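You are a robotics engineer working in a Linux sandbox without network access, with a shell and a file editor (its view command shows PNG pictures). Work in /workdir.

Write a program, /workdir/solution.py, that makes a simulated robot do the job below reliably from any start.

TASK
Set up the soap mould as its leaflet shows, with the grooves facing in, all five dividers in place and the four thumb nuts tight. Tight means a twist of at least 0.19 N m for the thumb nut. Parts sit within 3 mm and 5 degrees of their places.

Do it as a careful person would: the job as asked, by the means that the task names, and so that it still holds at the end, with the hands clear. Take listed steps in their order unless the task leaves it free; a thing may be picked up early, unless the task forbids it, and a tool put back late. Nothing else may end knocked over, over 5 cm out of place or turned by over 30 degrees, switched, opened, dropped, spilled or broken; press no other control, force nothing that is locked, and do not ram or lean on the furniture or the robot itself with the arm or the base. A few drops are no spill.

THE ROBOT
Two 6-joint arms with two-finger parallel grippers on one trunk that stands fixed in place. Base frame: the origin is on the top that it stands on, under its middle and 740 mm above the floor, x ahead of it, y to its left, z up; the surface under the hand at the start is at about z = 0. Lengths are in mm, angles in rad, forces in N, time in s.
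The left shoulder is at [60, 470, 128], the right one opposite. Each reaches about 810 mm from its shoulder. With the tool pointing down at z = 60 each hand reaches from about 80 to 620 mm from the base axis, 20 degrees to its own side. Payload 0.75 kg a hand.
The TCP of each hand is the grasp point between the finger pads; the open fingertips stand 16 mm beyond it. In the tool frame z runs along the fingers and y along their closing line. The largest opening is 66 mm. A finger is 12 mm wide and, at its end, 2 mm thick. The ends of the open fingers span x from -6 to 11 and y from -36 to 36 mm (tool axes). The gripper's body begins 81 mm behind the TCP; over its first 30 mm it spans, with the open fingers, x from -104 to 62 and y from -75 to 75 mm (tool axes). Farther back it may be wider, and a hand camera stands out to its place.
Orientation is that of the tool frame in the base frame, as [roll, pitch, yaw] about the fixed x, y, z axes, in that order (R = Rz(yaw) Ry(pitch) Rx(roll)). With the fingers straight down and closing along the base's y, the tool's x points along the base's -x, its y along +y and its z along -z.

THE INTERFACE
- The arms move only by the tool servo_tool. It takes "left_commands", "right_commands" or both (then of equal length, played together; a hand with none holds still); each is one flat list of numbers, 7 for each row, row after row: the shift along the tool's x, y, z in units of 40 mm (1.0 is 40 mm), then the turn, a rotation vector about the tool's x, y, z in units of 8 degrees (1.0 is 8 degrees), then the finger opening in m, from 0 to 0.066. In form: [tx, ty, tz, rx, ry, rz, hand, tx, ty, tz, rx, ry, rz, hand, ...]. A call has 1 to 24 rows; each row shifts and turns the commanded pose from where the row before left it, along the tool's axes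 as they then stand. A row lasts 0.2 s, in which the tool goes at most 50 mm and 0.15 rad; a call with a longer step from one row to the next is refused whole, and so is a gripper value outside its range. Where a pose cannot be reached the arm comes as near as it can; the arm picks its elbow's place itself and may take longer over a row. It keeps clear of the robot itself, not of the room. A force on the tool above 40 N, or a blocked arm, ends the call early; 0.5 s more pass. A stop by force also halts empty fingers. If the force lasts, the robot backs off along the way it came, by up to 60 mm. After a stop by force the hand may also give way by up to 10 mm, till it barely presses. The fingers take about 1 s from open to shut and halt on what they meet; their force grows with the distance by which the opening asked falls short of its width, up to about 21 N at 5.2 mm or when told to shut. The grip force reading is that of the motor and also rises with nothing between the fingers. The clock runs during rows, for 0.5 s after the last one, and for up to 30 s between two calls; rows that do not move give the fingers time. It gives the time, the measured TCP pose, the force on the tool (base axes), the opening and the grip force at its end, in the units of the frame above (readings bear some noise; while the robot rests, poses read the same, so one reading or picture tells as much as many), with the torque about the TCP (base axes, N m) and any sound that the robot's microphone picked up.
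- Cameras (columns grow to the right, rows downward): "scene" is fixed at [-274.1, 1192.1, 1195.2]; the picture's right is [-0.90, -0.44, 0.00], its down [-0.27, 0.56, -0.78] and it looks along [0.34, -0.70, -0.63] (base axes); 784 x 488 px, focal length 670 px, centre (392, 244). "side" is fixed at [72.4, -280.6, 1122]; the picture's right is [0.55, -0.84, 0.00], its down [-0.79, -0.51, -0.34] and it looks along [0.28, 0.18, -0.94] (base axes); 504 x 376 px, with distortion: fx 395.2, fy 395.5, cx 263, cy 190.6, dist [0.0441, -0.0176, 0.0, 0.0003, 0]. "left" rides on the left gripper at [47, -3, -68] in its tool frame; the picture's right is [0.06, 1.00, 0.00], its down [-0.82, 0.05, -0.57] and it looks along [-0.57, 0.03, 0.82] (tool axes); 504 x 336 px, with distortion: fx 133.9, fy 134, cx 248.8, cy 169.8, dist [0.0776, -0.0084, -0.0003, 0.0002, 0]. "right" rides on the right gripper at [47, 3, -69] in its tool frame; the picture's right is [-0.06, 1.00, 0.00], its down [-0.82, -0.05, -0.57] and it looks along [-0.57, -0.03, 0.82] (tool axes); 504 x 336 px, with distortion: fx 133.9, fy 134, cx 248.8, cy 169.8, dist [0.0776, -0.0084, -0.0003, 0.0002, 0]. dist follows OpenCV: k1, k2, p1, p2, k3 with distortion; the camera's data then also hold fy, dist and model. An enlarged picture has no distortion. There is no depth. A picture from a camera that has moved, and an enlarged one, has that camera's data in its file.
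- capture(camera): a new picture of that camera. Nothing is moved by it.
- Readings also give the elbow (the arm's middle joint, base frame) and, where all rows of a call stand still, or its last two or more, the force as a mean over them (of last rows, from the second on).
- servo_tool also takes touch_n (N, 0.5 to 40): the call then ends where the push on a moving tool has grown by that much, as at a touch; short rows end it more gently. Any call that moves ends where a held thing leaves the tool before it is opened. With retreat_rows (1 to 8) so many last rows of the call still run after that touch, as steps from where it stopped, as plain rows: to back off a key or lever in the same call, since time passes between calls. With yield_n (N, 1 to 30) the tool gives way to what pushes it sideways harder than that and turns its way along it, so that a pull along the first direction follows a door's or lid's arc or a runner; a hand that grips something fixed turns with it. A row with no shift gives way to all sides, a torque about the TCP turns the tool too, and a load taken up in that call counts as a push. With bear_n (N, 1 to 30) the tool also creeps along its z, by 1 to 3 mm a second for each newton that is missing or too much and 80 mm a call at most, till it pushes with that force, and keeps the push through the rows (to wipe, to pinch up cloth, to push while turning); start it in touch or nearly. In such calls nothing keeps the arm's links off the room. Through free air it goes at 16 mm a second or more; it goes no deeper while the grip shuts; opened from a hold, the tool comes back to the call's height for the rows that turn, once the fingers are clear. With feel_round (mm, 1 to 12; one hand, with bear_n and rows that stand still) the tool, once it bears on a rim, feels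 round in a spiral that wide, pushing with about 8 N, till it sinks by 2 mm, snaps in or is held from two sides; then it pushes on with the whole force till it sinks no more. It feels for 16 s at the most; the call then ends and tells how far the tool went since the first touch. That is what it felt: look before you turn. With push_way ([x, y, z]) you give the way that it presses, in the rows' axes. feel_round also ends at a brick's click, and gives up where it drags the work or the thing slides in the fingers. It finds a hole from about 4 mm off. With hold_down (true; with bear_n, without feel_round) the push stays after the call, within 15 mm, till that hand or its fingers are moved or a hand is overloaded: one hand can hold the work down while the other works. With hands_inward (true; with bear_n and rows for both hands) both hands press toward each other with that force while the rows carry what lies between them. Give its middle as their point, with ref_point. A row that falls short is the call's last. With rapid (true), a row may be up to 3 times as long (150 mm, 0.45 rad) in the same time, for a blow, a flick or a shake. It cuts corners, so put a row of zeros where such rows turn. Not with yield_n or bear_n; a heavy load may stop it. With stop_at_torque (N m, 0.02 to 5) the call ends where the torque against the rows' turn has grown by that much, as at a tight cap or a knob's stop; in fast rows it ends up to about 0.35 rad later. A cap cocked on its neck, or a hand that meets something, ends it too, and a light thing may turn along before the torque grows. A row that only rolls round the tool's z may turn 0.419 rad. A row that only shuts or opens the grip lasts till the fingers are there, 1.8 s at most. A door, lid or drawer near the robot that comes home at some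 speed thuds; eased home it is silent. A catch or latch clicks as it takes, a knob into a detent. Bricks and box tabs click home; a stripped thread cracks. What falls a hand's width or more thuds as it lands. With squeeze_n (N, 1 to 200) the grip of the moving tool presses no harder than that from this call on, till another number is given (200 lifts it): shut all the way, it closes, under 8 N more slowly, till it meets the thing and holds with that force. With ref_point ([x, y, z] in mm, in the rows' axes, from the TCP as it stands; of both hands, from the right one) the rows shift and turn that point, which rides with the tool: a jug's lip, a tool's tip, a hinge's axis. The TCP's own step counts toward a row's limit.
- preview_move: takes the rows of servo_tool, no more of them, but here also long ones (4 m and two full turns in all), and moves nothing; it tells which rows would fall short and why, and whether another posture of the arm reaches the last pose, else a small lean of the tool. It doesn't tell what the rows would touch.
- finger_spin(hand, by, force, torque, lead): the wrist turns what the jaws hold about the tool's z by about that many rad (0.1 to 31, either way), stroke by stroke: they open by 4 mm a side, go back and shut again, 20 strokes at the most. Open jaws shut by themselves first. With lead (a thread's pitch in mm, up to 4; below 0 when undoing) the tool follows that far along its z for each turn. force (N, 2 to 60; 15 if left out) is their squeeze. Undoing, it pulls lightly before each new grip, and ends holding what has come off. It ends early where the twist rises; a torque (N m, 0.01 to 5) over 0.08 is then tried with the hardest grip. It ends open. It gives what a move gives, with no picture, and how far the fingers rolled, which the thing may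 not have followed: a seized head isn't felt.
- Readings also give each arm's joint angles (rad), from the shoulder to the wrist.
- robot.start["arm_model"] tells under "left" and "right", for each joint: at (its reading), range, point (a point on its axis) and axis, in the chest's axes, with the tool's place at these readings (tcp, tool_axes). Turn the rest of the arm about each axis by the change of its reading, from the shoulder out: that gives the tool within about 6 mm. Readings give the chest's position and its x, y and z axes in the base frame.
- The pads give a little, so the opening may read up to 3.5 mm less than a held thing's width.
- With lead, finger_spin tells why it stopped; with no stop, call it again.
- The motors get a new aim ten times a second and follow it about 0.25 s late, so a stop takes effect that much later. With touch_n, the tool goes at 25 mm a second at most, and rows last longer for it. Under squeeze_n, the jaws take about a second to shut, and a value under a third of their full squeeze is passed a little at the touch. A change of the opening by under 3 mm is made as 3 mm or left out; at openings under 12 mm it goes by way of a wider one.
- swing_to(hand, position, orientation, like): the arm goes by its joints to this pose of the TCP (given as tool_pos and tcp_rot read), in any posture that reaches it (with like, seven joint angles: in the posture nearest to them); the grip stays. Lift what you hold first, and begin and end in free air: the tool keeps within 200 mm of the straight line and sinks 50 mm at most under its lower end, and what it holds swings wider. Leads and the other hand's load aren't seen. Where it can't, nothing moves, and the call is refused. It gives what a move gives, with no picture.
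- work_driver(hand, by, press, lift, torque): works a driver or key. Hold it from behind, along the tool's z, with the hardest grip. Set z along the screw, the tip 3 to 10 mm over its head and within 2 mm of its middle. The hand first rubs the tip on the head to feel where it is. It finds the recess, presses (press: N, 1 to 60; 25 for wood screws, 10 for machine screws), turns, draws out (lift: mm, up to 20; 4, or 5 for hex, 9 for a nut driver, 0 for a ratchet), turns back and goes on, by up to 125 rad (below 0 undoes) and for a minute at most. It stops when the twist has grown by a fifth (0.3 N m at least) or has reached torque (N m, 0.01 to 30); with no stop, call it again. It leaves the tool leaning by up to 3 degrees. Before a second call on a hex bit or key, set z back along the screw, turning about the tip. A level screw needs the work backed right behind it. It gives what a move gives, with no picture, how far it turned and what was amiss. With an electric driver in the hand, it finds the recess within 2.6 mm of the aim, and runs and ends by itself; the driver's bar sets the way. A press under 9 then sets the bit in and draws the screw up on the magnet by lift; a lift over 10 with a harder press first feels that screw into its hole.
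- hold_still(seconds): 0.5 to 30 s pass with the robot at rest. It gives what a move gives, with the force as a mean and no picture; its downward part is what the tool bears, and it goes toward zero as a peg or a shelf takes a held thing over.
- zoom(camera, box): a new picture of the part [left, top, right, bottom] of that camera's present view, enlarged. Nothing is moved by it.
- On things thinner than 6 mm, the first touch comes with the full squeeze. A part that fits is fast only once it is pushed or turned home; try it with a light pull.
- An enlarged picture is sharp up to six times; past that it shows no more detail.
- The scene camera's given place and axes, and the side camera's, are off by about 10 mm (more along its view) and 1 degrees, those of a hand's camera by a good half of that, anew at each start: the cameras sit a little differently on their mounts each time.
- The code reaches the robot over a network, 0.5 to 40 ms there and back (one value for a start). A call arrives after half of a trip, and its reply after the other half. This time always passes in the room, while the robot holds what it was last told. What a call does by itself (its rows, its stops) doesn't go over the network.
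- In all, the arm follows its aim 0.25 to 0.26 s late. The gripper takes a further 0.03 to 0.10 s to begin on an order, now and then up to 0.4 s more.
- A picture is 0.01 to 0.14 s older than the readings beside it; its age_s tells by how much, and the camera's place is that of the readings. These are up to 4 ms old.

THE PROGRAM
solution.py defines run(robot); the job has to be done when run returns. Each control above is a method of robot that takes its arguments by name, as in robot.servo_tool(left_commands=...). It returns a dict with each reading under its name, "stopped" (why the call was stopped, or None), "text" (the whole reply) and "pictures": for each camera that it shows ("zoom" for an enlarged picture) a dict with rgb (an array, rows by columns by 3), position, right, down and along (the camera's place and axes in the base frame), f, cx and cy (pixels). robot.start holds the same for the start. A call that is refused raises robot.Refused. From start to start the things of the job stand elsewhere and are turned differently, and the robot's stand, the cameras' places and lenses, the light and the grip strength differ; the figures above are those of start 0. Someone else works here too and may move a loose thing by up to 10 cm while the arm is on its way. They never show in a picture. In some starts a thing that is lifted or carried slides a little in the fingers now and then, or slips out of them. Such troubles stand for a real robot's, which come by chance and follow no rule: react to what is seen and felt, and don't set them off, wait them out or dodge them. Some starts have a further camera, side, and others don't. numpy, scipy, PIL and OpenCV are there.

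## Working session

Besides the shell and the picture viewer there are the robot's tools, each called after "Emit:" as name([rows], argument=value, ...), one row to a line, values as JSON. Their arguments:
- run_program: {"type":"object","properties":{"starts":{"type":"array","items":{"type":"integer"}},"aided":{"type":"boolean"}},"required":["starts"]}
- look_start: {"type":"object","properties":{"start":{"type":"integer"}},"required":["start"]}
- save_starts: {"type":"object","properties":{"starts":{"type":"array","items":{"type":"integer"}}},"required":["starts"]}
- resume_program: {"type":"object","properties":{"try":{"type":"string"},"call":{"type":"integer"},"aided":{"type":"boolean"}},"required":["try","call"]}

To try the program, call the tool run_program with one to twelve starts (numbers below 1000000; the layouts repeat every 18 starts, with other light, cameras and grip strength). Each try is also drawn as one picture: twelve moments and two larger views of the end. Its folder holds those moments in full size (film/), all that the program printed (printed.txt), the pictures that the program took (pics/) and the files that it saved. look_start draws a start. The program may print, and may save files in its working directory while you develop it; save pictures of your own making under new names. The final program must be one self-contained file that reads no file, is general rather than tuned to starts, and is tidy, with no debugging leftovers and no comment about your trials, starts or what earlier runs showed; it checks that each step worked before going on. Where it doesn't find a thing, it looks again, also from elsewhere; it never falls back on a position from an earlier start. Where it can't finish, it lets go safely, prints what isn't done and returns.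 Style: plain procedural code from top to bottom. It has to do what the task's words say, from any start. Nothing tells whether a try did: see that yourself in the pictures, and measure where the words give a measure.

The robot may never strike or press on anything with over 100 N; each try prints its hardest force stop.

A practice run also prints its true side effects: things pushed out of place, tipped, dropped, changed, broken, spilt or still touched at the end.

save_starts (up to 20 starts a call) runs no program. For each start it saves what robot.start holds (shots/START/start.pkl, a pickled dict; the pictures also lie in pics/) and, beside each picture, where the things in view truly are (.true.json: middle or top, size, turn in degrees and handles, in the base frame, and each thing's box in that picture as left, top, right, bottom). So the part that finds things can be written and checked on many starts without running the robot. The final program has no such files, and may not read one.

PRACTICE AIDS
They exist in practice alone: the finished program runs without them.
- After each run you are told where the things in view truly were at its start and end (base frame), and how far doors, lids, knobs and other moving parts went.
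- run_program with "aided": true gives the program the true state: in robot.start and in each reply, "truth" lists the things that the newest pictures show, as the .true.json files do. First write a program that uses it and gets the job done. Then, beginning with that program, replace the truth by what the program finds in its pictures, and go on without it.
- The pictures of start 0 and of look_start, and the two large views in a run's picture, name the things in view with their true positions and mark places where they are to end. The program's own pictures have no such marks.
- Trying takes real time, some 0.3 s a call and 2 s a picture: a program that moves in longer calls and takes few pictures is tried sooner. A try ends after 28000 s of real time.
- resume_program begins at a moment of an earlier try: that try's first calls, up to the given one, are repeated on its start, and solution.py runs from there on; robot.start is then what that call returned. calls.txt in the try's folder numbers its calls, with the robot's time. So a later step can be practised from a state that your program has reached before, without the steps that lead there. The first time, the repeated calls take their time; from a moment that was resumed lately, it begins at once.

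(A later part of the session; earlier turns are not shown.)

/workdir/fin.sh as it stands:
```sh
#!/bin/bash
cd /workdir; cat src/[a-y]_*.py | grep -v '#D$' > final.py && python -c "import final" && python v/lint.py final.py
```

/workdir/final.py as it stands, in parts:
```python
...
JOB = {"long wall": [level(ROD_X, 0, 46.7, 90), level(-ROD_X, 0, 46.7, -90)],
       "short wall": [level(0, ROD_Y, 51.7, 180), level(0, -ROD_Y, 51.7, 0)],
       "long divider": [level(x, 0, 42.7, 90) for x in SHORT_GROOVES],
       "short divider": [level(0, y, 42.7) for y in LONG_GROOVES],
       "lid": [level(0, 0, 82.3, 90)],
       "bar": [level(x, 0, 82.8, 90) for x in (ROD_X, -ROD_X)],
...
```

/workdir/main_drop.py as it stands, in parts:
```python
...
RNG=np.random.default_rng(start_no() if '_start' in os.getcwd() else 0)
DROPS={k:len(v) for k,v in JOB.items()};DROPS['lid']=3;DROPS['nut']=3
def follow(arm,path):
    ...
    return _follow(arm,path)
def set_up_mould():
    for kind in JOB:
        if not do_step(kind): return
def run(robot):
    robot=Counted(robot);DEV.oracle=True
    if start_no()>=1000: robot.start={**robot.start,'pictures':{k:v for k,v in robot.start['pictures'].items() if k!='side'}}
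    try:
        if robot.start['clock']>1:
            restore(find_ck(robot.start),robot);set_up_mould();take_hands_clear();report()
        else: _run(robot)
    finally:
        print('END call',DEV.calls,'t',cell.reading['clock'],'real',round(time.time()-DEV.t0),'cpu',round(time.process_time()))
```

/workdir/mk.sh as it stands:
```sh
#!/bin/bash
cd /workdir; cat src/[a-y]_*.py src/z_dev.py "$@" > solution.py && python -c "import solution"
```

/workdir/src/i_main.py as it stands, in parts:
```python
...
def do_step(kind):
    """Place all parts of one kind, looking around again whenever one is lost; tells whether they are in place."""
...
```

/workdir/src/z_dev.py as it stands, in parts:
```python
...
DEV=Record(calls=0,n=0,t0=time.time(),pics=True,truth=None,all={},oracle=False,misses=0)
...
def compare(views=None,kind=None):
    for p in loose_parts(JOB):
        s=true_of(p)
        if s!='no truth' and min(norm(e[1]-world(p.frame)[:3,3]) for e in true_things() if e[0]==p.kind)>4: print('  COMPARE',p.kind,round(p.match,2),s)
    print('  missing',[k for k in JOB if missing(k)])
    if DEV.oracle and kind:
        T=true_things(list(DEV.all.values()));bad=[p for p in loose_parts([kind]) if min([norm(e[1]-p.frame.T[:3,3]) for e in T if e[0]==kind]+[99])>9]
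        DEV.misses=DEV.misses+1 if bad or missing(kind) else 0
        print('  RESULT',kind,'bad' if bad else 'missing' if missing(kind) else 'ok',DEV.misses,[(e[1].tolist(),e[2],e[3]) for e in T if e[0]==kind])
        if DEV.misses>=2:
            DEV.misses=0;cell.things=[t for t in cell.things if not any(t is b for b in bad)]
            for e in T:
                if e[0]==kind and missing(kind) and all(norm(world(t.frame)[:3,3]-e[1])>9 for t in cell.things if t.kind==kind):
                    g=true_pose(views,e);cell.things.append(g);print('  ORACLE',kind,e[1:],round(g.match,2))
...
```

```bash
cat /tmp/bash_jobs.1000/4a4a1788be29/stdout | cut -c1-220
```

```text
034_start1003/1425 lid 20s ok 0.51  [(array([ 15.,  40., 104.]), 89.0, 13)]
034_start1003/1617 lid 2s ok 0.44  [(array([ 2.,  4., 91.]), 90.0, 4)]
034_start1014/1602 lid 21s ok 0.40  [(array([ -1.,  71., 109.]), 80.0, 13)]
034_start1014/1800 lid 154s ok 0.43  [(array([-8.,  6., 93.]), -157.0, 0)]
034_start81/1913 lid 1s ok  PLACED [(array([ 1.,  0., 83.]), 90.0, 0)]
037_start1014/1455 lid 21s ok 0.47  [(array([ -2.,  70., 108.]), 80.0, 13)]
037_start1015/2027 lid 41s ok 0.58  [(array([ 24., 228.,  71.]), -108.0, 23)]
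037_start80/2527 lid 12s ok 0.49  [(array([-17., 255.,  40.]), -123.0, 4)]
037_start81/1481 lid 12s ok 0.47  [(array([-71., 262.,  36.]), 144.0, 4)]
037_start82/1492 lid 252s ok 0.46  [(array([-24., 203.,  77.]), 40.0, 27)]
037_start82/1648 lid 22s ok 0.41  [(array([ 5., 16., 94.]), -23.0, 3)]
037_start99991/2031 lid 165s ok 0.53  [(array([-4., 24., 93.]), 138.0, 6)]
034_start1003/1497 lid 172s ok 0.46  [(array([  2.,   9., 100.]), 88.0, 10)]
034_start1014/1530 lid 11s ok 0.41  [(array([-96., 291.,  32.]), 59.0, 0)]
034_start1014/1729 lid 1s ok 0.41  [(array([ 2.,  0., 83.]), 90.0, 0)]
034_start81/1834 lid 9s ok 0.47  [(array([-70., 260.,  36.]), 144.0, 4)]
037_start1009/1968 lid 218s ok 0.35  [(array([-84., 185.,  71.]), 14.0, 36)]
037_start1014/1526 lid 1s ok  PLACED [(array([ 0.,  1., 83.]), 90.0, 0)]
037_start1015/2173 lid 41s ok 0.55  [(array([ 34., 114., 117.]), 175.0, 10)]
037_start80/2604 lid 1s ok  PLACED [(array([ 1., -1., 83.]), -90.0, 0)]
037_start81/1560 lid 1s ok  PLACED [(array([-1.,  1., 83.]), 90.0, 0)]
037_start82/1569 lid 168s ok 0.39  [(array([ 24.,  47., 106.]), -174.0, 17)]
037_start99991/1958 lid 22s ok 0.32  [(array([-10.,  61., 108.]), -34.0, 15)]
037_start99991/2103 lid 217s ok 0.33  [(array([11., 21., 96.]), 47.0, 2)]
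== 0 44s lw:0.42 sw:0.25 ld:0.36 sd:0.44 ll:0.40 bb:0.48 nn:0.39
== 1 37s lw:0.49 sw:0.50 ld:0.39 sd:0.49 ll:0.56 bb:0.58 nn:0.25 BAD bar [112. 295.  16.] t0: d0.5 yaw0 tilt4 m0.63 BAD nut [262. 373.  11.] t46: d2.1 yaw0 tilt32 m0.25
== 2 37s lw:0.44 sw:0.39 ld:0.36 sd:0.43 ll:0.58 bb:0.55 nn:0.23
== 3 40s lw:0.49 sw:0.39 ld:0.34 sd:0.52 ll:0.36 bb:0.50 nn:0.34
== 4 39s lw:0.45 sw:0.41 ld:0.33 sd:0.47 ll:0.51 bb:0.53 nn:0.38
== 5 39s lw:0.47 sw:0.49 ld:0.34 sd:0.53 ll:0.40 bb:0.58 nn:0.29
== 6 36s lw:0.46 sw:0.52 ld:0.31 sd:0.50 ll:0.55 bb:0.53 nn:0.30
== 7 38s lw:0.42 sw:0.49 ld:0.33 sd:0.49 ll:0.43 bb:0.55 nn:0.34
== 8 38s lw:0.48 sw:0.47 ld:0.40 sd:0.36 ll:0.56 bb:0.54 nn:0.38
== 9 37s lw:0.46 sw:0.43 ld:0.35 sd:0.49 ll:0.53 bb:0.54 nn:0.39
== 10 38s lw:0.46 sw:0.47 ld:0.32 sd:0.42 ll:0.58 bb:0.44 nn:0.35 BAD nut [146. 457.  13.] t90: d4.5 yaw0 tilt-8 m0.35
== 11 40s lw:0.46 sw:0.51 ld:0.34 sd:0.39 ll:0.49 bb:0.52 nn:0.37
== 12 37s lw:0.46 sw:0.45 ld:0.36 sd:0.44 ll:0.44 bb:0.52 nn:0.31
== 13 39s lw:0.49 sw:0.46 ld:0.35 sd:0.38 ll:0.40 bb:0.50 nn:0.32 BAD bar [112. 295.  16.] t0: d0.3 yaw0 tilt5 m0.50
== 14 37s lw:0.47 sw:0.49 ld:0.32 sd:0.44 ll:0.47 bb:0.49 nn:0.31 BAD nut [268. 404.  13.] t90: d5.9 yaw0 tilt-5 m0.31
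== 15 37s lw:0.51 sw:0.34 ld:0.39 sd:0.46 ll:0.50 bb:0.39 nn:0.39
== 16 35s lw:0.47 sw:0.44 ld:0.39 sd:0.51 ll:0.46 bb:0.47 nn:0.38
== 17 40s lw:0.47 sw:0.35 ld:0.35 sd:0.49 ll:0.48 bb:0.53 nn:0.35
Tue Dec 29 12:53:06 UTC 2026
```

```bash
cd /workdir && python - <<'E'
s=open('main_drop.py').read()
s=s.replace("DROPS={k:len(v) for k,v in JOB.items()};DROPS['lid']=3;DROPS['nut']=3","DROPS={k:int(RNG.integers(0,len(v)+1)) for k,v in JOB.items()};DROPS['lid']=2;DROPS['nut']=int(RNG.integers(1,3))")
s=s.replace('''def set_up_mould():
    for kind in JOB:
        if not do_step(kind): return
''','')
s=s.replace("DEV.oracle=True","DEV.oracle=True;DEV.rescue=False")
open('main_drop2.py','w').write(s)
s=open('src/z_dev.py').read()
s=s.replace("if DEV.misses>=2:","if DEV.misses>=2 and getattr(DEV,'rescue',True):")
open('src/z_dev.py','w').write(s)
E
./fin.sh && ./mk.sh main_drop2.py && rm -rf old/src_042 && cp -r src old/src_042
```

```text
unused top set()
2084 lines
```

Emit:
run_program(starts=[101,104,105,108,1011,1013,1018,1021,1042], aided=true)

```text
start 101: the program ran to its end; ended at 3552 s after 2981 calls; force stops 0; side effects: none; picture: runs/042_start101/film.png
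truly, at the start (base frame, mm): long mould wall middle [460.0, 45.0, 30.0], turned -90.0 degrees; short mould wall middle [303.0, -133.0, 35.0], turned -180.0 degrees; long divider middle [460.0, -255.0, 26.0], turned -90.0 degrees; clamp bar middle [425.0, 340.0, 16.0], turned -90.0 degrees; long mould wall middle [518.0, 45.0, 30.0], turned 90.0 degrees; short mould wall middle [351.0, -188.0, 35.0], turned 6.0 degrees; long divider middle [518.0, -255.0, 26.0], turned -90.0 degrees; clamp bar middle [475.0, 340.0, 16.0], turned -90.0 degrees; short divider middle [310.0, -245.0, 26.0], turned 0.0 degrees; short divider middle [310.0, -297.0, 26.0], turned 0.0 degrees; short divider middle [310.0, -349.0, 26.0], turned 0.0 degrees; mould lid middle [276.0, 371.0, 32.0], turned -18.0 degrees; thumb nut middle [576.0, 323.0, 10.0], turned 179.0 degrees; thumb nut middle [530.0, 370.0, 18.0], turned -90.0 degrees; thumb nut middle [551.0, 460.0, 18.0], turned -151.0 degrees; thumb nut middle [530.0, 250.0, 18.0], turned -90.0 degrees
truly, at the end (base frame, mm): long mould wall middle [232.0, 46.0, 47.0], turned -89.0 degrees; short mould wall middle [310.0, -67.0, 52.0], turned 1.0 degrees; long divider middle [285.0, 47.0, 43.0], turned -89.0 degrees; clamp bar middle [232.0, 46.0, 83.0], turned 91.0 degrees; long mould wall middle [383.0, 48.0, 47.0], turned 91.0 degrees; short mould wall middle [306.0, 162.0, 52.0], turned -179.0 degrees; long divider middle [331.0, 47.0, 43.0], turned 91.0 degrees; clamp bar middle [383.0, 48.0, 83.0], turned -89.0 degrees; short divider middle [308.0, -7.0, 43.0], turned 1.0 degrees; short divider middle [306.0, 100.0, 43.0], turned 1.0 degrees; short divider middle [307.0, 47.0, 43.0], turned 1.0 degrees; mould lid middle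 [308.0, 49.0, 83.0], turned -89.0 degrees; thumb nut middle [385.0, -65.0, 97.0], turned 81.0 degrees; thumb nut middle [231.0, 160.0, 97.0], turned -26.0 degrees; thumb nut middle [381.0, 163.0, 97.0], turned -104.0 degrees; thumb nut middle [235.0, -68.0, 97.0], turned -122.0 degrees

start 104: the program ran to its end; ended at 2111 s after 1900 calls; force stops 0; side effects: none; picture: runs/042_start104/film.png
truly, at the start (base frame, mm): long mould wall middle [460.0, -5.0, 30.0], turned -90.0 degrees; short mould wall middle [303.0, -183.0, 35.0], turned -180.0 degrees; long divider middle [460.0, -305.0, 26.0], turned -90.0 degrees; clamp bar middle [382.0, 288.0, 16.0], turned -100.0 degrees; long mould wall middle [518.0, -5.0, 30.0], turned 90.0 degrees; short mould wall middle [303.0, -233.0, 35.0], turned 0.0 degrees; long divider middle [518.0, -305.0, 26.0], turned -90.0 degrees; clamp bar middle [475.0, 290.0, 16.0], turned -90.0 degrees; short divider middle [310.0, -295.0, 26.0], turned 0.0 degrees; short divider middle [310.0, -347.0, 26.0], turned 0.0 degrees; short divider middle [310.0, -399.0, 26.0], turned 0.0 degrees; mould lid middle [207.0, 300.0, 32.0], turned -159.0 degrees; thumb nut middle [581.0, 399.0, 13.0], turned -86.0 degrees; thumb nut middle [519.0, 379.0, 18.0], turned -117.0 degrees; thumb nut middle [530.0, 260.0, 18.0], turned -90.0 degrees; thumb nut middle [519.0, 173.0, 18.0], turned -144.0 degrees
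truly, at the end (base frame, mm): long mould wall middle [237.0, -4.0, 47.0], turned -90.0 degrees; short mould wall middle [312.0, -119.0, 52.0], turned 0.0 degrees; long divider middle [336.0, -5.0, 43.0], turned -90.0 degrees; clamp bar middle [382.0, 288.0, 16.0], turned -100.0 degrees; long mould wall middle [388.0, -5.0, 47.0], turned 90.0 degrees; short mould wall middle [313.0, 110.0, 52.0], turned -180.0 degrees; long divider middle [290.0, -5.0, 43.0], turned -90.0 degrees; clamp bar middle [475.0, 290.0, 16.0], turned -90.0 degrees; short divider middle [312.0, -59.0, 43.0], turned 0.0 degrees; short divider middle [313.0, -4.0, 43.0], turned 0.0 degrees; short divider middle [369.0, -310.0, 19.0], turned 39.0 degrees; mould lid middle [207.0, 300.0, 32.0], turned -159.0 degrees; thumb nut middle [581.0, 399.0, 13.0], turned -86.0 degrees; thumb nut middle [519.0, 379.0, 18.0], turned -117.0 degrees; thumb nut middle [530.0, 260.0, 18.0], turned -90.0 degrees; thumb nut middle [519.0, 173.0, 18.0], turned -144.0 degrees

start 105: the program ran to its end; ended at 3756 s after 3033 calls; force stops 0; side effects: none; picture: runs/042_start105/film.png
truly, at the start (base frame, mm): long mould wall middle [460.0, -5.0, 30.0], turned -90.0 degrees; short mould wall middle [315.0, -168.0, 35.0], turned 6.0 degrees; long divider middle [460.0, -305.0, 26.0], turned -90.0 degrees; clamp bar middle [425.0, 290.0, 16.0], turned -90.0 degrees; long mould wall middle [491.0, -221.0, 30.0], turned -89.0 degrees; short mould wall middle [339.0, -441.0, 35.0], turned 1.0 degrees; long divider middle [518.0, -305.0, 26.0], turned -90.0 degrees; clamp bar middle [475.0, 447.0, 15.0], turned -93.0 degrees; short divider middle [310.0, -295.0, 26.0], turned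 0.0 degrees; short divider middle [310.0, -347.0, 26.0], turned 0.0 degrees; short divider middle [310.0, -399.0, 26.0], turned 0.0 degrees; mould lid middle [252.0, 302.0, 32.0], turned -11.0 degrees; thumb nut middle [530.0, 380.0, 18.0], turned -90.0 degrees; thumb nut middle [377.0, 162.0, 18.0], turned 147.0 degrees; thumb nut middle [588.0, 259.0, 8.0], turned -180.0 degrees; thumb nut middle [530.0, 200.0, 18.0], turned -90.0 degrees
truly, at the end (base frame, mm): long mould wall middle [384.0, 3.0, 47.0], turned 92.0 degrees; short mould wall middle [311.0, -114.0, 52.0], turned 2.0 degrees; long divider middle [331.0, 2.0, 43.0], turned -89.0 degrees; clamp bar middle [233.0, -1.0, 83.0], turned 91.0 degrees; long mould wall middle [232.0, -1.0, 47.0], turned -88.0 degrees; short mould wall middle [305.0, 115.0, 52.0], turned -178.0 degrees; long divider middle [285.0, 1.0, 43.0], turned 91.0 degrees; clamp bar middle [382.0, 4.0, 83.0], turned 92.0 degrees; short divider middle [307.0, 55.0, 43.0], turned -179.0 degrees; short divider middle [309.0, 1.0, 43.0], turned -178.0 degrees; short divider middle [310.0, -53.0, 43.0], turned 2.0 degrees; mould lid middle [309.0, 2.0, 83.0], turned -89.0 degrees; thumb nut middle [380.0, 117.0, 97.0], turned -118.0 degrees; thumb nut middle [230.0, 113.0, 97.0], turned -126.0 degrees; thumb nut middle [386.0, -111.0, 97.0], turned -121.0 degrees; thumb nut middle [416.0, 24.0, 18.0], turned 67.0 degrees

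start 108: the program ran to its end; ended at 3165 s after 2551 calls; force stops 0; side effects: none; picture: runs/042_start108/film.png
truly, at the start (base frame, mm): long mould wall middle [460.0, -105.0, 30.0], turned -90.0 degrees; short mould wall middle [226.0, -274.0, 35.0], turned -174.0 degrees; long divider middle [460.0, -405.0, 26.0], turned -90.0 degrees; clamp bar middle [441.0, 156.0, 16.0], turned -87.0 degrees; long mould wall middle [518.0, -105.0, 30.0], turned 90.0 degrees; short mould wall middle [236.0, -576.0, 8.0], turned -175.0 degrees; long divider middle [518.0, -405.0, 26.0], turned -90.0 degrees; clamp bar middle [379.0, 307.0, 16.0], turned 89.0 degrees; short divider middle [310.0, -395.0, 26.0], turned 0.0 degrees; short divider middle [310.0, -447.0, 26.0], turned 0.0 degrees; short divider middle [310.0, -499.0, 26.0], turned 0.0 degrees; mould lid middle [260.0, 225.0, 32.0], turned 88.0 degrees; thumb nut middle [519.0, 295.0, 18.0], turned 31.0 degrees; thumb nut middle [308.0, 71.0, 18.0], turned -155.0 degrees; thumb nut middle [233.0, 78.0, 18.0], turned -133.0 degrees; thumb nut middle [518.0, 54.0, 18.0], turned 85.0 degrees
truly, at the end (base frame, mm): long mould wall middle [232.0, -102.0, 47.0], turned -91.0 degrees; short mould wall middle [305.0, -218.0, 52.0], turned -1.0 degrees; long divider middle [330.0, -104.0, 43.0], turned -91.0 degrees; clamp bar middle [382.0, -104.0, 83.0], turned -92.0 degrees; long mould wall middle [383.0, -106.0, 47.0], turned 89.0 degrees; short mould wall middle [310.0, 11.0, 52.0], turned 179.0 degrees; long divider middle [284.0, -103.0, 43.0], turned -91.0 degrees; clamp bar middle [233.0, -102.0, 83.0], turned 88.0 degrees; short divider middle [306.0, -158.0, 43.0],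 turned 179.0 degrees; short divider middle [308.0, -50.0, 43.0], turned 178.0 degrees; short divider middle [307.0, -104.0, 43.0], turned -1.0 degrees; mould lid middle [309.0, -104.0, 83.0], turned 89.0 degrees; thumb nut middle [385.0, 9.0, 97.0], turned 135.0 degrees; thumb nut middle [235.0, 12.0, 97.0], turned 41.0 degrees; thumb nut middle [380.0, -219.0, 97.0], turned 87.0 degrees; thumb nut middle [230.0, -215.0, 97.0], turned -178.0 degrees

start 1011: the program ran to its end; ended at 1342 s after 1169 calls; force stops 0; side effects: none; picture: runs/042_start1011/film.png
truly, at the start (base frame, mm): long mould wall middle [460.0, -5.0, 30.0], turned -90.0 degrees; short mould wall middle [319.0, -183.0, 35.0], turned 176.0 degrees; long divider middle [460.0, -305.0, 26.0], turned -90.0 degrees; clamp bar middle [248.0, 194.0, 16.0], turned -159.0 degrees; long mould wall middle [518.0, -5.0, 30.0], turned 90.0 degrees; short mould wall middle [345.0, -479.0, 13.0], turned -7.0 degrees; long divider middle [518.0, -305.0, 26.0], turned -90.0 degrees; clamp bar middle [461.0, 293.0, 16.0], turned -90.0 degrees; short divider middle [310.0, -295.0, 26.0], turned 0.0 degrees; short divider middle [310.0, -347.0, 26.0], turned 0.0 degrees; short divider middle [310.0, -399.0, 26.0], turned 0.0 degrees; mould lid middle [288.0, 367.0, 32.0], turned -180.0 degrees; thumb nut middle [530.0, 380.0, 18.0], turned -90.0 degrees; thumb nut middle [550.0, 318.0, 18.0], turned 127.0 degrees; thumb nut middle [562.0, 444.0, 10.0], turned 163.0 degrees; thumb nut middle [545.0, 202.0, 18.0], turned -176.0 degrees
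truly, at the end (base frame, mm): long mould wall middle [237.0, -6.0, 47.0], turned -90.0 degrees; short mould wall middle [313.0, -120.0, 52.0], turned 0.0 degrees; long divider middle [336.0, -5.0, 43.0], turned -90.0 degrees; clamp bar middle [248.0, 194.0, 16.0], turned -159.0 degrees; long mould wall middle [388.0, -4.0, 47.0], turned 90.0 degrees; short mould wall middle [312.0, 110.0, 52.0], turned 180.0 degrees; long divider middle [289.0, -5.0, 43.0], turned -90.0 degrees; clamp bar middle [461.0, 293.0, 16.0], turned -90.0 degrees; short divider middle [313.0, -59.0, 43.0], turned 0.0 degrees; short divider middle [338.0, -312.0, 18.0], turned -3.0 degrees; short divider middle [312.0, -5.0, 43.0], turned 1.0 degrees; mould lid middle [288.0, 367.0, 32.0], turned -180.0 degrees; thumb nut middle [530.0, 380.0, 18.0], turned -90.0 degrees; thumb nut middle [550.0, 318.0, 18.0], turned 127.0 degrees; thumb nut middle [562.0, 445.0, 10.0], turned 162.0 degrees; thumb nut middle [545.0, 202.0, 18.0], turned -176.0 degrees

start 1013: the program ran to its end; ended at 2861 s after 2489 calls; force stops 0; side effects: none; picture: runs/042_start1013/film.png
truly, at the start (base frame, mm): long mould wall middle [460.0, -105.0, 30.0], turned -90.0 degrees; short mould wall middle [303.0, -283.0, 35.0], turned -180.0 degrees; long divider middle [460.0, -405.0, 26.0], turned -90.0 degrees; clamp bar middle [425.0, 190.0, 16.0], turned -90.0 degrees; long mould wall middle [518.0, -105.0, 30.0], turned 90.0 degrees; short mould wall middle [303.0, -333.0, 35.0], turned 0.0 degrees; long divider middle [518.0, -405.0, 26.0], turned -90.0 degrees; clamp bar middle [475.0, 190.0, 16.0], turned -90.0 degrees; short divider middle [310.0, -395.0, 26.0], turned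 0.0 degrees; short divider middle [310.0, -447.0, 26.0], turned 0.0 degrees; short divider middle [310.0, -499.0, 26.0], turned 0.0 degrees; mould lid middle [253.0, 274.0, 32.0], turned 123.0 degrees; thumb nut middle [577.0, 296.0, 11.0], turned 111.0 degrees; thumb nut middle [555.0, 243.0, 18.0], turned -73.0 degrees; thumb nut middle [380.0, 93.0, 18.0], turned 170.0 degrees; thumb nut middle [542.0, 63.0, 18.0], turned 159.0 degrees
truly, at the end (base frame, mm): long mould wall middle [238.0, -124.0, 47.0], turned -90.0 degrees; short mould wall middle [315.0, -238.0, 68.0], turned 1.0 degrees; long divider middle [472.0, -196.0, 12.0], turned -78.0 degrees; clamp bar middle [453.0, -132.0, 20.0], turned -88.0 degrees; long mould wall middle [389.0, -123.0, 47.0], turned 90.0 degrees; short mould wall middle [314.0, -9.0, 52.0], turned -180.0 degrees; long divider middle [338.0, -124.0, 43.0], turned -89.0 degrees; clamp bar middle [475.0, 190.0, 16.0], turned -90.0 degrees; short divider middle [315.0, -178.0, 43.0], turned 0.0 degrees; short divider middle [314.0, -124.0, 43.0], turned -180.0 degrees; short divider middle [314.0, -69.0, 43.0], turned 0.0 degrees; mould lid middle [314.0, -123.0, 83.0], turned 90.0 degrees; thumb nut middle [577.0, 296.0, 11.0], turned 111.0 degrees; thumb nut middle [555.0, 243.0, 18.0], turned -73.0 degrees; thumb nut middle [380.0, 93.0, 18.0], turned 170.0 degrees; thumb nut middle [542.0, 63.0, 18.0], turned 159.0 degrees

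start 1018: the program ran to its end; ended at 3193 s after 2430 calls; force stops 0; side effects: none; picture: runs/042_start1018/film.png
truly, at the start (base frame, mm): long mould wall middle [460.0, -5.0, 30.0], turned -90.0 degrees; short mould wall middle [303.0, -183.0, 35.0], turned -180.0 degrees; long divider middle [460.0, -305.0, 26.0], turned -90.0 degrees; clamp bar middle [425.0, 290.0, 16.0], turned -90.0 degrees; long mould wall middle [518.0, -5.0, 30.0], turned 90.0 degrees; short mould wall middle [303.0, -233.0, 35.0], turned 0.0 degrees; long divider middle [518.0, -305.0, 26.0], turned -90.0 degrees; clamp bar middle [475.0, 290.0, 16.0], turned -90.0 degrees; short divider middle [310.0, -295.0, 26.0], turned 0.0 degrees; short divider middle [310.0, -347.0, 26.0], turned 0.0 degrees; short divider middle [310.0, -399.0, 26.0], turned 0.0 degrees; mould lid middle [254.0, 266.0, 32.0], turned 28.0 degrees; thumb nut middle [459.0, 452.0, 13.0], turned 2.0 degrees; thumb nut middle [545.0, 379.0, 18.0], turned -141.0 degrees; thumb nut middle [564.0, 258.0, 18.0], turned 78.0 degrees; thumb nut middle [543.0, 189.0, 18.0], turned 116.0 degrees
truly, at the end (base frame, mm): long mould wall middle [234.0, -2.0, 47.0], turned -91.0 degrees; short mould wall middle [309.0, -118.0, 52.0], turned -1.0 degrees; long divider middle [287.0, -4.0, 43.0], turned -91.0 degrees; clamp bar middle [386.0, -5.0, 83.0], turned -91.0 degrees; long mould wall middle [385.0, -4.0, 47.0], turned 89.0 degrees; short mould wall middle [312.0, 111.0, 52.0], turned 179.0 degrees; long divider middle [334.0, -4.0, 43.0], turned -91.0 degrees; clamp bar middle [234.0, -1.0, 83.0], turned 89.0 degrees; short divider middle [312.0, 50.0, 43.0], turned -1.0 degrees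; short divider middle [309.0, -57.0, 43.0], turned -1.0 degrees; short divider middle [310.0, -4.0, 43.0], turned -1.0 degrees; mould lid middle [311.0, -3.0, 83.0], turned 89.0 degrees; thumb nut middle [383.0, -118.0, 97.0], turned 139.0 degrees; thumb nut middle [237.0, 112.0, 97.0], turned 47.0 degrees; thumb nut middle [387.0, 110.0, 97.0], turned 99.0 degrees; thumb nut middle [233.0, -116.0, 97.0], turned 23.0 degrees

start 1021: the program ran to its end; ended at 2820 s after 2184 calls; force stops 0; side effects: none; picture: runs/042_start1021/film.png
truly, at the start (base frame, mm): long mould wall middle [465.0, -51.0, 30.0], turned 95.0 degrees; short mould wall middle [303.0, -183.0, 35.0], turned 180.0 degrees; long divider middle [460.0, -305.0, 26.0], turned -90.0 degrees; clamp bar middle [425.0, 290.0, 16.0], turned -90.0 degrees; long mould wall middle [518.0, -5.0, 30.0], turned 90.0 degrees; short mould wall middle [338.0, -249.0, 35.0], turned 7.0 degrees; long divider middle [518.0, -305.0, 26.0], turned -90.0 degrees; clamp bar middle [475.0, 290.0, 16.0], turned -90.0 degrees; short divider middle [310.0, -295.0, 26.0], turned 0.0 degrees; short divider middle [310.0, -347.0, 26.0], turned 0.0 degrees; short divider middle [310.0, -399.0, 26.0], turned 0.0 degrees; mould lid middle [269.0, 366.0, 32.0], turned 67.0 degrees; thumb nut middle [484.0, 444.0, 12.0], turned -6.0 degrees; thumb nut middle [441.0, 451.0, 11.0], turned -157.0 degrees; thumb nut middle [580.0, 353.0, 8.0], turned 146.0 degrees; thumb nut middle [530.0, 200.0, 18.0], turned -90.0 degrees
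truly, at the end (base frame, mm): long mould wall middle [382.0, -5.0, 47.0], turned 89.0 degrees; short mould wall middle [304.0, -119.0, 52.0], turned -1.0 degrees; long divider middle [282.0, -4.0, 43.0], turned -91.0 degrees; clamp bar middle [230.0, -5.0, 83.0], turned 89.0 degrees; long mould wall middle [231.0, -4.0, 47.0], turned -91.0 degrees; short mould wall middle [307.0, 110.0, 52.0], turned 179.0 degrees; long divider middle [329.0, -5.0, 43.0], turned -91.0 degrees; clamp bar middle [381.0, -5.0, 83.0], turned -91.0 degrees; short divider middle [305.0, -59.0, 43.0], turned 180.0 degrees; short divider middle [305.0, -5.0, 43.0], turned 0.0 degrees; short divider middle [306.0, 50.0, 43.0], turned 180.0 degrees; mould lid middle [305.0, -5.0, 83.0], turned 90.0 degrees; thumb nut middle [230.0, -118.0, 97.0], turned -59.0 degrees; thumb nut middle [380.0, -120.0, 97.0], turned 118.0 degrees; thumb nut middle [382.0, 108.0, 97.0], turned 142.0 degrees; thumb nut middle [232.0, 110.0, 97.0], turned 158.0 degrees

start 1042: the program ran to its end; ended at 3799 s after 2834 calls; force stops 0; side effects: none; picture: runs/042_start1042/film.png
truly, at the start (base frame, mm): long mould wall middle [469.0, -145.0, 30.0], turned 96.0 degrees; short mould wall middle [303.0, -283.0, 35.0], turned -180.0 degrees; long divider middle [460.0, -405.0, 26.0], turned -90.0 degrees; clamp bar middle [425.0, 190.0, 16.0], turned -90.0 degrees; long mould wall middle [518.0, -105.0, 30.0], turned 90.0 degrees; short mould wall middle [238.0, -346.0, 35.0], turned 164.0 degrees; long divider middle [518.0, -405.0, 26.0], turned -90.0 degrees; clamp bar middle [569.0, 349.0, 6.0], turned -39.0 degrees; short divider middle [310.0, -395.0, 26.0], turned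 0.0 degrees; short divider middle [310.0, -447.0, 26.0], turned 0.0 degrees; short divider middle [310.0, -499.0, 26.0], turned 0.0 degrees; mould lid middle [230.0, 238.0, 32.0], turned 161.0 degrees; thumb nut middle [575.0, 144.0, 10.0], turned 72.0 degrees; thumb nut middle [576.0, 227.0, 10.0], turned -105.0 degrees; thumb nut middle [470.0, 186.0, 18.0], turned -8.0 degrees; thumb nut middle [524.0, 59.0, 18.0], turned 162.0 degrees
truly, at the end (base frame, mm): long mould wall middle [388.0, -105.0, 47.0], turned 89.0 degrees; short mould wall middle [311.0, -218.0, 52.0], turned -1.0 degrees; long divider middle [334.0, -104.0, 43.0], turned -91.0 degrees; clamp bar middle [238.0, -103.0, 83.0], turned 89.0 degrees; long mould wall middle [236.0, -103.0, 47.0], turned -91.0 degrees; short mould wall middle [313.0, 11.0, 52.0], turned 179.0 degrees; long divider middle [288.0, -104.0, 43.0], turned -91.0 degrees; clamp bar middle [387.0, -105.0, 83.0], turned -91.0 degrees; short divider middle [312.0, -104.0, 43.0], turned 179.0 degrees; short divider middle [311.0, -50.0, 43.0], turned 179.0 degrees; short divider middle [311.0, -158.0, 43.0], turned -1.0 degrees; mould lid middle [313.0, -105.0, 83.0], turned -91.0 degrees; thumb nut middle [235.0, -216.0, 97.0], turned -126.0 degrees; thumb nut middle [385.0, -218.0, 97.0], turned 71.0 degrees; thumb nut middle [239.0, 12.0, 97.0], turned -175.0 degrees; thumb nut middle [389.0, 9.0, 97.0], turned -151.0 degrees
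```

```bash
cd /workdir; cp old/final_030.py solution.py; for n in 101 104 105 108 1011 1013 1018 1021 1042; do echo "== $n drops $(grep -c DROP runs/042_start$n/log.txt) push $(grep -c PUSH runs/042_start$n/log.txt) hover $(grep -c 'HIGH HOVER' runs/042_start$n/log.txt) $(tail -3 runs/042_start$n/log.txt | tr '\n' ' ')"; done; for n in 104 1011 105; do echo "=== $n"; a=$(grep -n DROP runs/042_start$n/log.txt | tail -1 | cut -d: -f1); tail -n +$a runs/042_start$n/log.txt | grep -E "DROP|RESULT|PUSH|push|STOPPED|LOST|PLAN|CARRY|left [0-9]|CHANGED|closed|EXAM|at grip" | cut -c1-200 | head -34; done
```

```text
== 101 drops 11 push 1 hover 0 The mould is set up. Twists of the nuts, N m: 0.21 0.27 0.25 0.28 END call 2981 t 3552.0 real 5889 cpu 578 
== 104 drops 7 push 1 hover 0 Not done: 1 x short divider not in place; 1 x lid not in place; 2 x bar not in place; 4 x nut not in place Twists of the nuts, N m: END call 1900 t 2110.7 real 2926 cpu 285 
== 105 drops 10 push 3 hover 1 Not done: 1 x nut not in place Twists of the nuts, N m: 0.39 0.34 0.28 END call 3033 t 3756.4 real 5653 cpu 660 
== 108 drops 9 push 0 hover 2 The mould is set up. Twists of the nuts, N m: 0.34 0.32 0.28 0.29 END call 2551 t 3165.1 real 5376 cpu 616 
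== 1011 drops 1 push 0 hover 0 Not done: 1 x short divider not in place; 1 x lid not in place; 2 x bar not in place; 4 x nut not in place Twists of the nuts, N m: END call 1169 t 1342.0 real 1910 cpu 185 
== 1013 drops 6 push 1 hover 1 Not done: 2 x bar not in place; 4 x nut not in place Twists of the nuts, N m: END call 2489 t 2861.5 real 4500 cpu 538 
== 1018 drops 10 push 2 hover 1 The mould is set up. Twists of the nuts, N m: 0.31 0.32 0.31 0.33 END call 2430 t 3193.0 real 5153 cpu 489 
== 1021 drops 7 push 0 hover 1 The mould is set up. Twists of the nuts, N m: 0.32 0.35 0.30 0.29 END call 2184 t 2820.0 real 4770 cpu 450 
== 1042 drops 9 push 0 hover 0 The mould is set up. Twists of the nuts, N m: 0.28 0.45 0.28 0.45 END call 2834 t 3798.9 real 6163 cpu 977 
=== 104
   DROP short divider [  61. -314.  139.]
   LOST short divider
  RESULT short divider ok 0 [([-1.0, -54.0, 43.0], 0.0, 0), ([0.0, 1.0, 43.0], 0.0, 1), ([56.0, -305.0, 19.0], 39.0, 64)]
  RESULT short divider ok 0 [([-1.0, -54.0, 43.0], 0.0, 0), ([0.0, 1.0, 43.0], 0.0, 1), ([56.0, -305.0, 19.0], 39.0, 64)]
  RESULT short divider ok 0 [([-1.0, -54.0, 43.0], 0.0, 0), ([0.0, 1.0, 43.0], 0.0, 1), ([56.0, -305.0, 19.0], 39.0, 64)]
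  RESULT short divider ok 0 [([-1.0, -54.0, 43.0], 0.0, 0), ([0.0, 1.0, 43.0], 0.0, 1), ([56.0, -305.0, 19.0], 39.0, 64)]
  RESULT short divider ok 0 [([-1.0, -54.0, 43.0], 0.0, 0), ([0.0, 1.0, 43.0], 0.0, 1), ([56.0, -305.0, 19.0], 39.0, 64)]
  RESULT short divider ok 0 [([-1.0, -54.0, 43.0], 0.0, 0), ([0.0, 1.0, 43.0], 0.0, 1), ([56.0, -305.0, 19.0], 39.0, 64)]
  RESULT short divider ok 0 [([-1.0, -54.0, 43.0], 0.0, 0), ([0.0, 1.0, 43.0], 0.0, 1), ([56.0, -305.0, 19.0], 39.0, 64)]
  RESULT short divider ok 0 [([-1.0, -54.0, 43.0], 0.0, 0), ([0.0, 1.0, 43.0], 0.0, 1), ([56.0, -305.0, 19.0], 39.0, 64)]
  RESULT short divider ok 0 [([-1.0, -54.0, 43.0], 0.0, 0), ([0.0, 1.0, 43.0], 0.0, 1), ([56.0, -305.0, 19.0], 39.0, 64)]
  RESULT short divider ok 0 [([-1.0, -54.0, 43.0], 0.0, 0), ([0.0, 1.0, 43.0], 0.0, 1), ([56.0, -305.0, 19.0], 39.0, 64)]
  RESULT short divider ok 0 [([-1.0, -54.0, 43.0], 0.0, 0), ([0.0, 1.0, 43.0], 0.0, 1), ([56.0, -305.0, 19.0], 39.0, 64)]
=== 1011
   DROP short divider [  26. -280.  134.]
   LOST short divider
  RESULT short divider ok 0 [([2.0, -53.0, 43.0], 0.0, 0), ([25.0, -307.0, 18.0], -3.0, 111), ([-3.0, -394.0, 26.0], 0.0, 0)]
PLAN short divider [  -3.34 -394.64   25.8 ] 0.0 r[x0 l0]>goal(1,-2,43 y-180 t0)
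   at grip [-0.7  1.   0.1 -0.1 -0.  -0.3] truth [  -3. -394.   26.] y0 t0 est-truth [-0.3 -0.1  0.4] y-0.0 t1.1
   closed 2.8 32.6
CARRY short divider 0.0 r[x1 l1]>goal(0,-1,43 y0 t0)
   left 1.1 0.3 truth [-1.  0. 43.] y1 t0 est-truth [-0.2  2.4 -0.4] y0.5 t0.4
  RESULT short divider ok 0 [([0.0, -54.0, 43.0], 0.0, 0), ([25.0, -307.0, 18.0], -3.0, 111), ([-1.0, 0.0, 43.0], 1.0, 0)]
  RESULT short divider ok 0 [([0.0, -54.0, 43.0], 0.0, 0), ([25.0, -307.0, 18.0], -3.0, 111), ([-1.0, 0.0, 43.0], 1.0, 0)]
  RESULT short divider ok 0 [([0.0, -54.0, 43.0], 0.0, 0), ([25.0, -307.0, 18.0], -3.0, 111), ([-1.0, 0.0, 43.0], 1.0, 0)]
  RESULT short divider ok 0 [([0.0, -54.0, 43.0], 0.0, 0), ([25.0, -307.0, 18.0], -3.0, 111), ([-1.0, 0.0, 43.0], 1.0, 0)]
  RESULT short divider ok 0 [([0.0, -54.0, 43.0], 0.0, 0), ([25.0, -307.0, 18.0], -3.0, 111), ([-1.0, 0.0, 43.0], 1.0, 0)]
  RESULT short divider ok 0 [([0.0, -54.0, 43.0], 0.0, 0), ([25.0, -307.0, 18.0], -3.0, 111), ([-1.0, 0.0, 43.0], 1.0, 0)]
  RESULT short divider ok 0 [([0.0, -54.0, 43.0], 0.0, 0), ([25.0, -307.0, 18.0], -3.0, 111), ([-1.0, 0.0, 43.0], 1.0, 0)]
  RESULT short divider ok 0 [([0.0, -54.0, 43.0], 0.0, 0), ([25.0, -307.0, 18.0], -3.0, 111), ([-1.0, 0.0, 43.0], 1.0, 0)]
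  RESULT short divider ok 0 [([0.0, -54.0, 43.0], 0.0, 0), ([25.0, -307.0, 18.0], -3.0, 111), ([-1.0, 0.0, 43.0], 1.0, 0)]
  RESULT short divider ok 0 [([0.0, -54.0, 43.0], 0.0, 0), ([25.0, -307.0, 18.0], -3.0, 111), ([-1.0, 0.0, 43.0], 1.0, 0)]
  RESULT short divider ok 0 [([0.0, -54.0, 43.0], 0.0, 0), ([25.0, -307.0, 18.0], -3.0, 111), ([-1.0, 0.0, 43.0], 1.0, 0)]
=== 105
   DROP nut [127.  46. 119.]
   LOST nut
  RESULT nut ok 0 [([67.0, 122.0, 97.0], -113.0, 0), ([-83.0, 118.0, 97.0], -124.0, 0), ([73.0, -106.0, 97.0], -114.0, 0), ([103.0, 29.0, 18.0], 65.0, 180)]
   EXAMINED 2 truth [103.  29.  18.] y65 t180 est-truth [-0.9 -2.5 -0.6] y180.0 t178.7
PUSH nut left [102.07  26.46  17.44] [106.36  33.75  32.15] [-0.28 -0.28 -0.92] [ 0. 30.  0.]
   at push [-0.1 -0.4  7.8] [4.1, -5.0, 6.6]
   pushed [ 1.5  1.  -2.5] [15.1, -13.6, -2.2]
   LOST nut
  RESULT nut ok 0 [([67.0, 122.0, 97.0], -113.0, 0), ([-83.0, 118.0, 97.0], -124.0, 0), ([73.0, -106.0, 97.0], -114.0, 0), ([103.0, 29.0, 18.0], 65.0, 180)]
   EXAMINED 2 truth [103.  29.  18.] y65 t180 est-truth [-0.1 -2.4  0.3] y180.0 t178.9
PLAN nut [102.89  26.55  18.27] 27.2 l[x0 l180]>rest(0,70,85 y-135 t180) l[x0 l132]>rest(0,-35,88 y-90 t90) r[x0 l36]>rest(0,-35,85 y45 t0) r[x-1 l0]>goal(-77,-111,97 y2 t0)
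   LOST nut
  RESULT nut ok 0 [([67.0, 122.0, 97.0], -113.0, 0), ([-83.0, 118.0, 97.0], -124.0, 0), ([73.0, -106.0, 97.0], -114.0, 0), ([103.0, 29.0, 18.0], 65.0, 180)]
   EXAMINED 2 truth [103.  29.  18.] y65 t180 est-truth [-0.7 -2.3 -0.4] y180.0 t178.9
PUSH nut left [102.28  26.65  17.59] [103.8   31.18  33.96] [-0.28 -0.28 -0.92] [ 0. 30.  0.]
   at push [-0.1  0.1  9.1] [-2.6, 1.8, 2.8]
   pushed [ 0.   0.4 -1. ] [13.6, -13.1, -1.2]
   LOST nut
  RESULT nut missing 1 [([67.0, 122.0, 97.0], -113.0, 0), ([-83.0, 118.0, 97.0], -124.0, 0), ([73.0, -106.0, 97.0], -114.0, 0), ([103.0, 29.0, 18.0], 67.0, 180)]
  RESULT nut missing 2 [([67.0, 122.0, 97.0], -113.0, 0), ([-83.0, 118.0, 97.0], -124.0, 0), ([73.0, -106.0, 97.0], -114.0, 0), ([103.0, 29.0, 18.0], 67.0, 180)]
  RESULT nut ok 0 [([67.0, 122.0, 97.0], -113.0, 0), ([-83.0, 118.0, 97.0], -124.0, 0), ([73.0, -106.0, 97.0], -114.0, 0), ([103.0, 29.0, 18.0], 67.0, 180)]
   EXAMINED 2 truth [103.  29.  18.] y67 t180 est-truth [-0.8 -2.9 -0.7] y180.0 t178.9
PLAN nut [102.23  26.14  17.3 ] 28.6 l[x0 l180]>rest(0,70,85 y-135 t180) l[x0 l132]>rest(0,-35,88 y-90 t90) r[x0 l36]>rest(0,-35,85 y45 t0) r[x-1 l0]>goal(-76,-111,97 y2 t0)
   LOST nut
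  RESULT nut ok 0 [([67.0, 122.0, 97.0], -113.0, 0), ([-83.0, 118.0, 97.0], -124.0, 0), ([73.0, -106.0, 97.0], -114.0, 0), ([103.0, 29.0, 18.0], 67.0, 180)]
   EXAMINED 2 truth [103.  29.  18.] y67 t180 est-truth [-0.6 -3.1 -0.2] y180.0 t178.8
  RESULT nut ok 0 [([67.0, 122.0, 97.0], -113.0, 0), ([-83.0, 118.0, 97.0], -124.0, 0), ([73.0, -106.0, 97.0], -114.0, 0), ([103.0, 29.0, 18.0], 67.0, 180)]
   EXAMINED 2 truth [103.  29.  18.] y67 t180 est-truth [-0.9 -3.1 -0.8] y180.0 t178.8
  RESULT nut missing 1 [([67.0, 122.0, 97.0], -113.0, 0), ([-83.0, 118.0, 97.0], -124.0, 0), ([73.0, -106.0, 97.0], -114.0, 0), ([103.0, 29.0, 18.0], 67.0, 180)]
  RESULT nut missing 2 [([67.0, 122.0, 97.0], -113.0, 0), ([-83.0, 118.0, 97.0], -124.0, 0), ([73.0, -106.0, 97.0], -114.0, 0), ([103.0, 29.0, 18.0], 67.0, 180)]
  RESULT nut ok 0 [([67.0, 122.0, 97.0], -113.0, 0), ([-83.0, 118.0, 97.0], -124.0, 0), ([73.0, -106.0, 97.0], -114.0, 0), ([103.0, 29.0, 18.0], 67.0, 180)]
```

```bash
cd /workdir && ls && wc -l src/*.py && cmp solution.py old/final_030.py && echo same
```

```text
cks.txt
dev.py
explib.py
fin.sh
final.py
head.py
kin.py
kin2.py
lg.sh
main.py
main_drop.py
main_drop2.py
main_mix.py
main_noside.py
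main_step.py
mk.sh
mont.py
old
pics
runs
shots
sm.sh
solution.py
src
start0
t1.py
v
vis0.py
x1.py
x2.py
x3.py
x4.py
x5.py
x6.py
x7.py
x8.py
    94 src/a_geom.py
   154 src/b_shapes.py
   214 src/c_fit.py
   327 src/d_arm.py
   146 src/e_look.py
   373 src/f_find.py
   225 src/g_plan.py
   465 src/h_hand.py
   127 src/i_main.py
   119 src/z_dev.py
  2244 total
same
```

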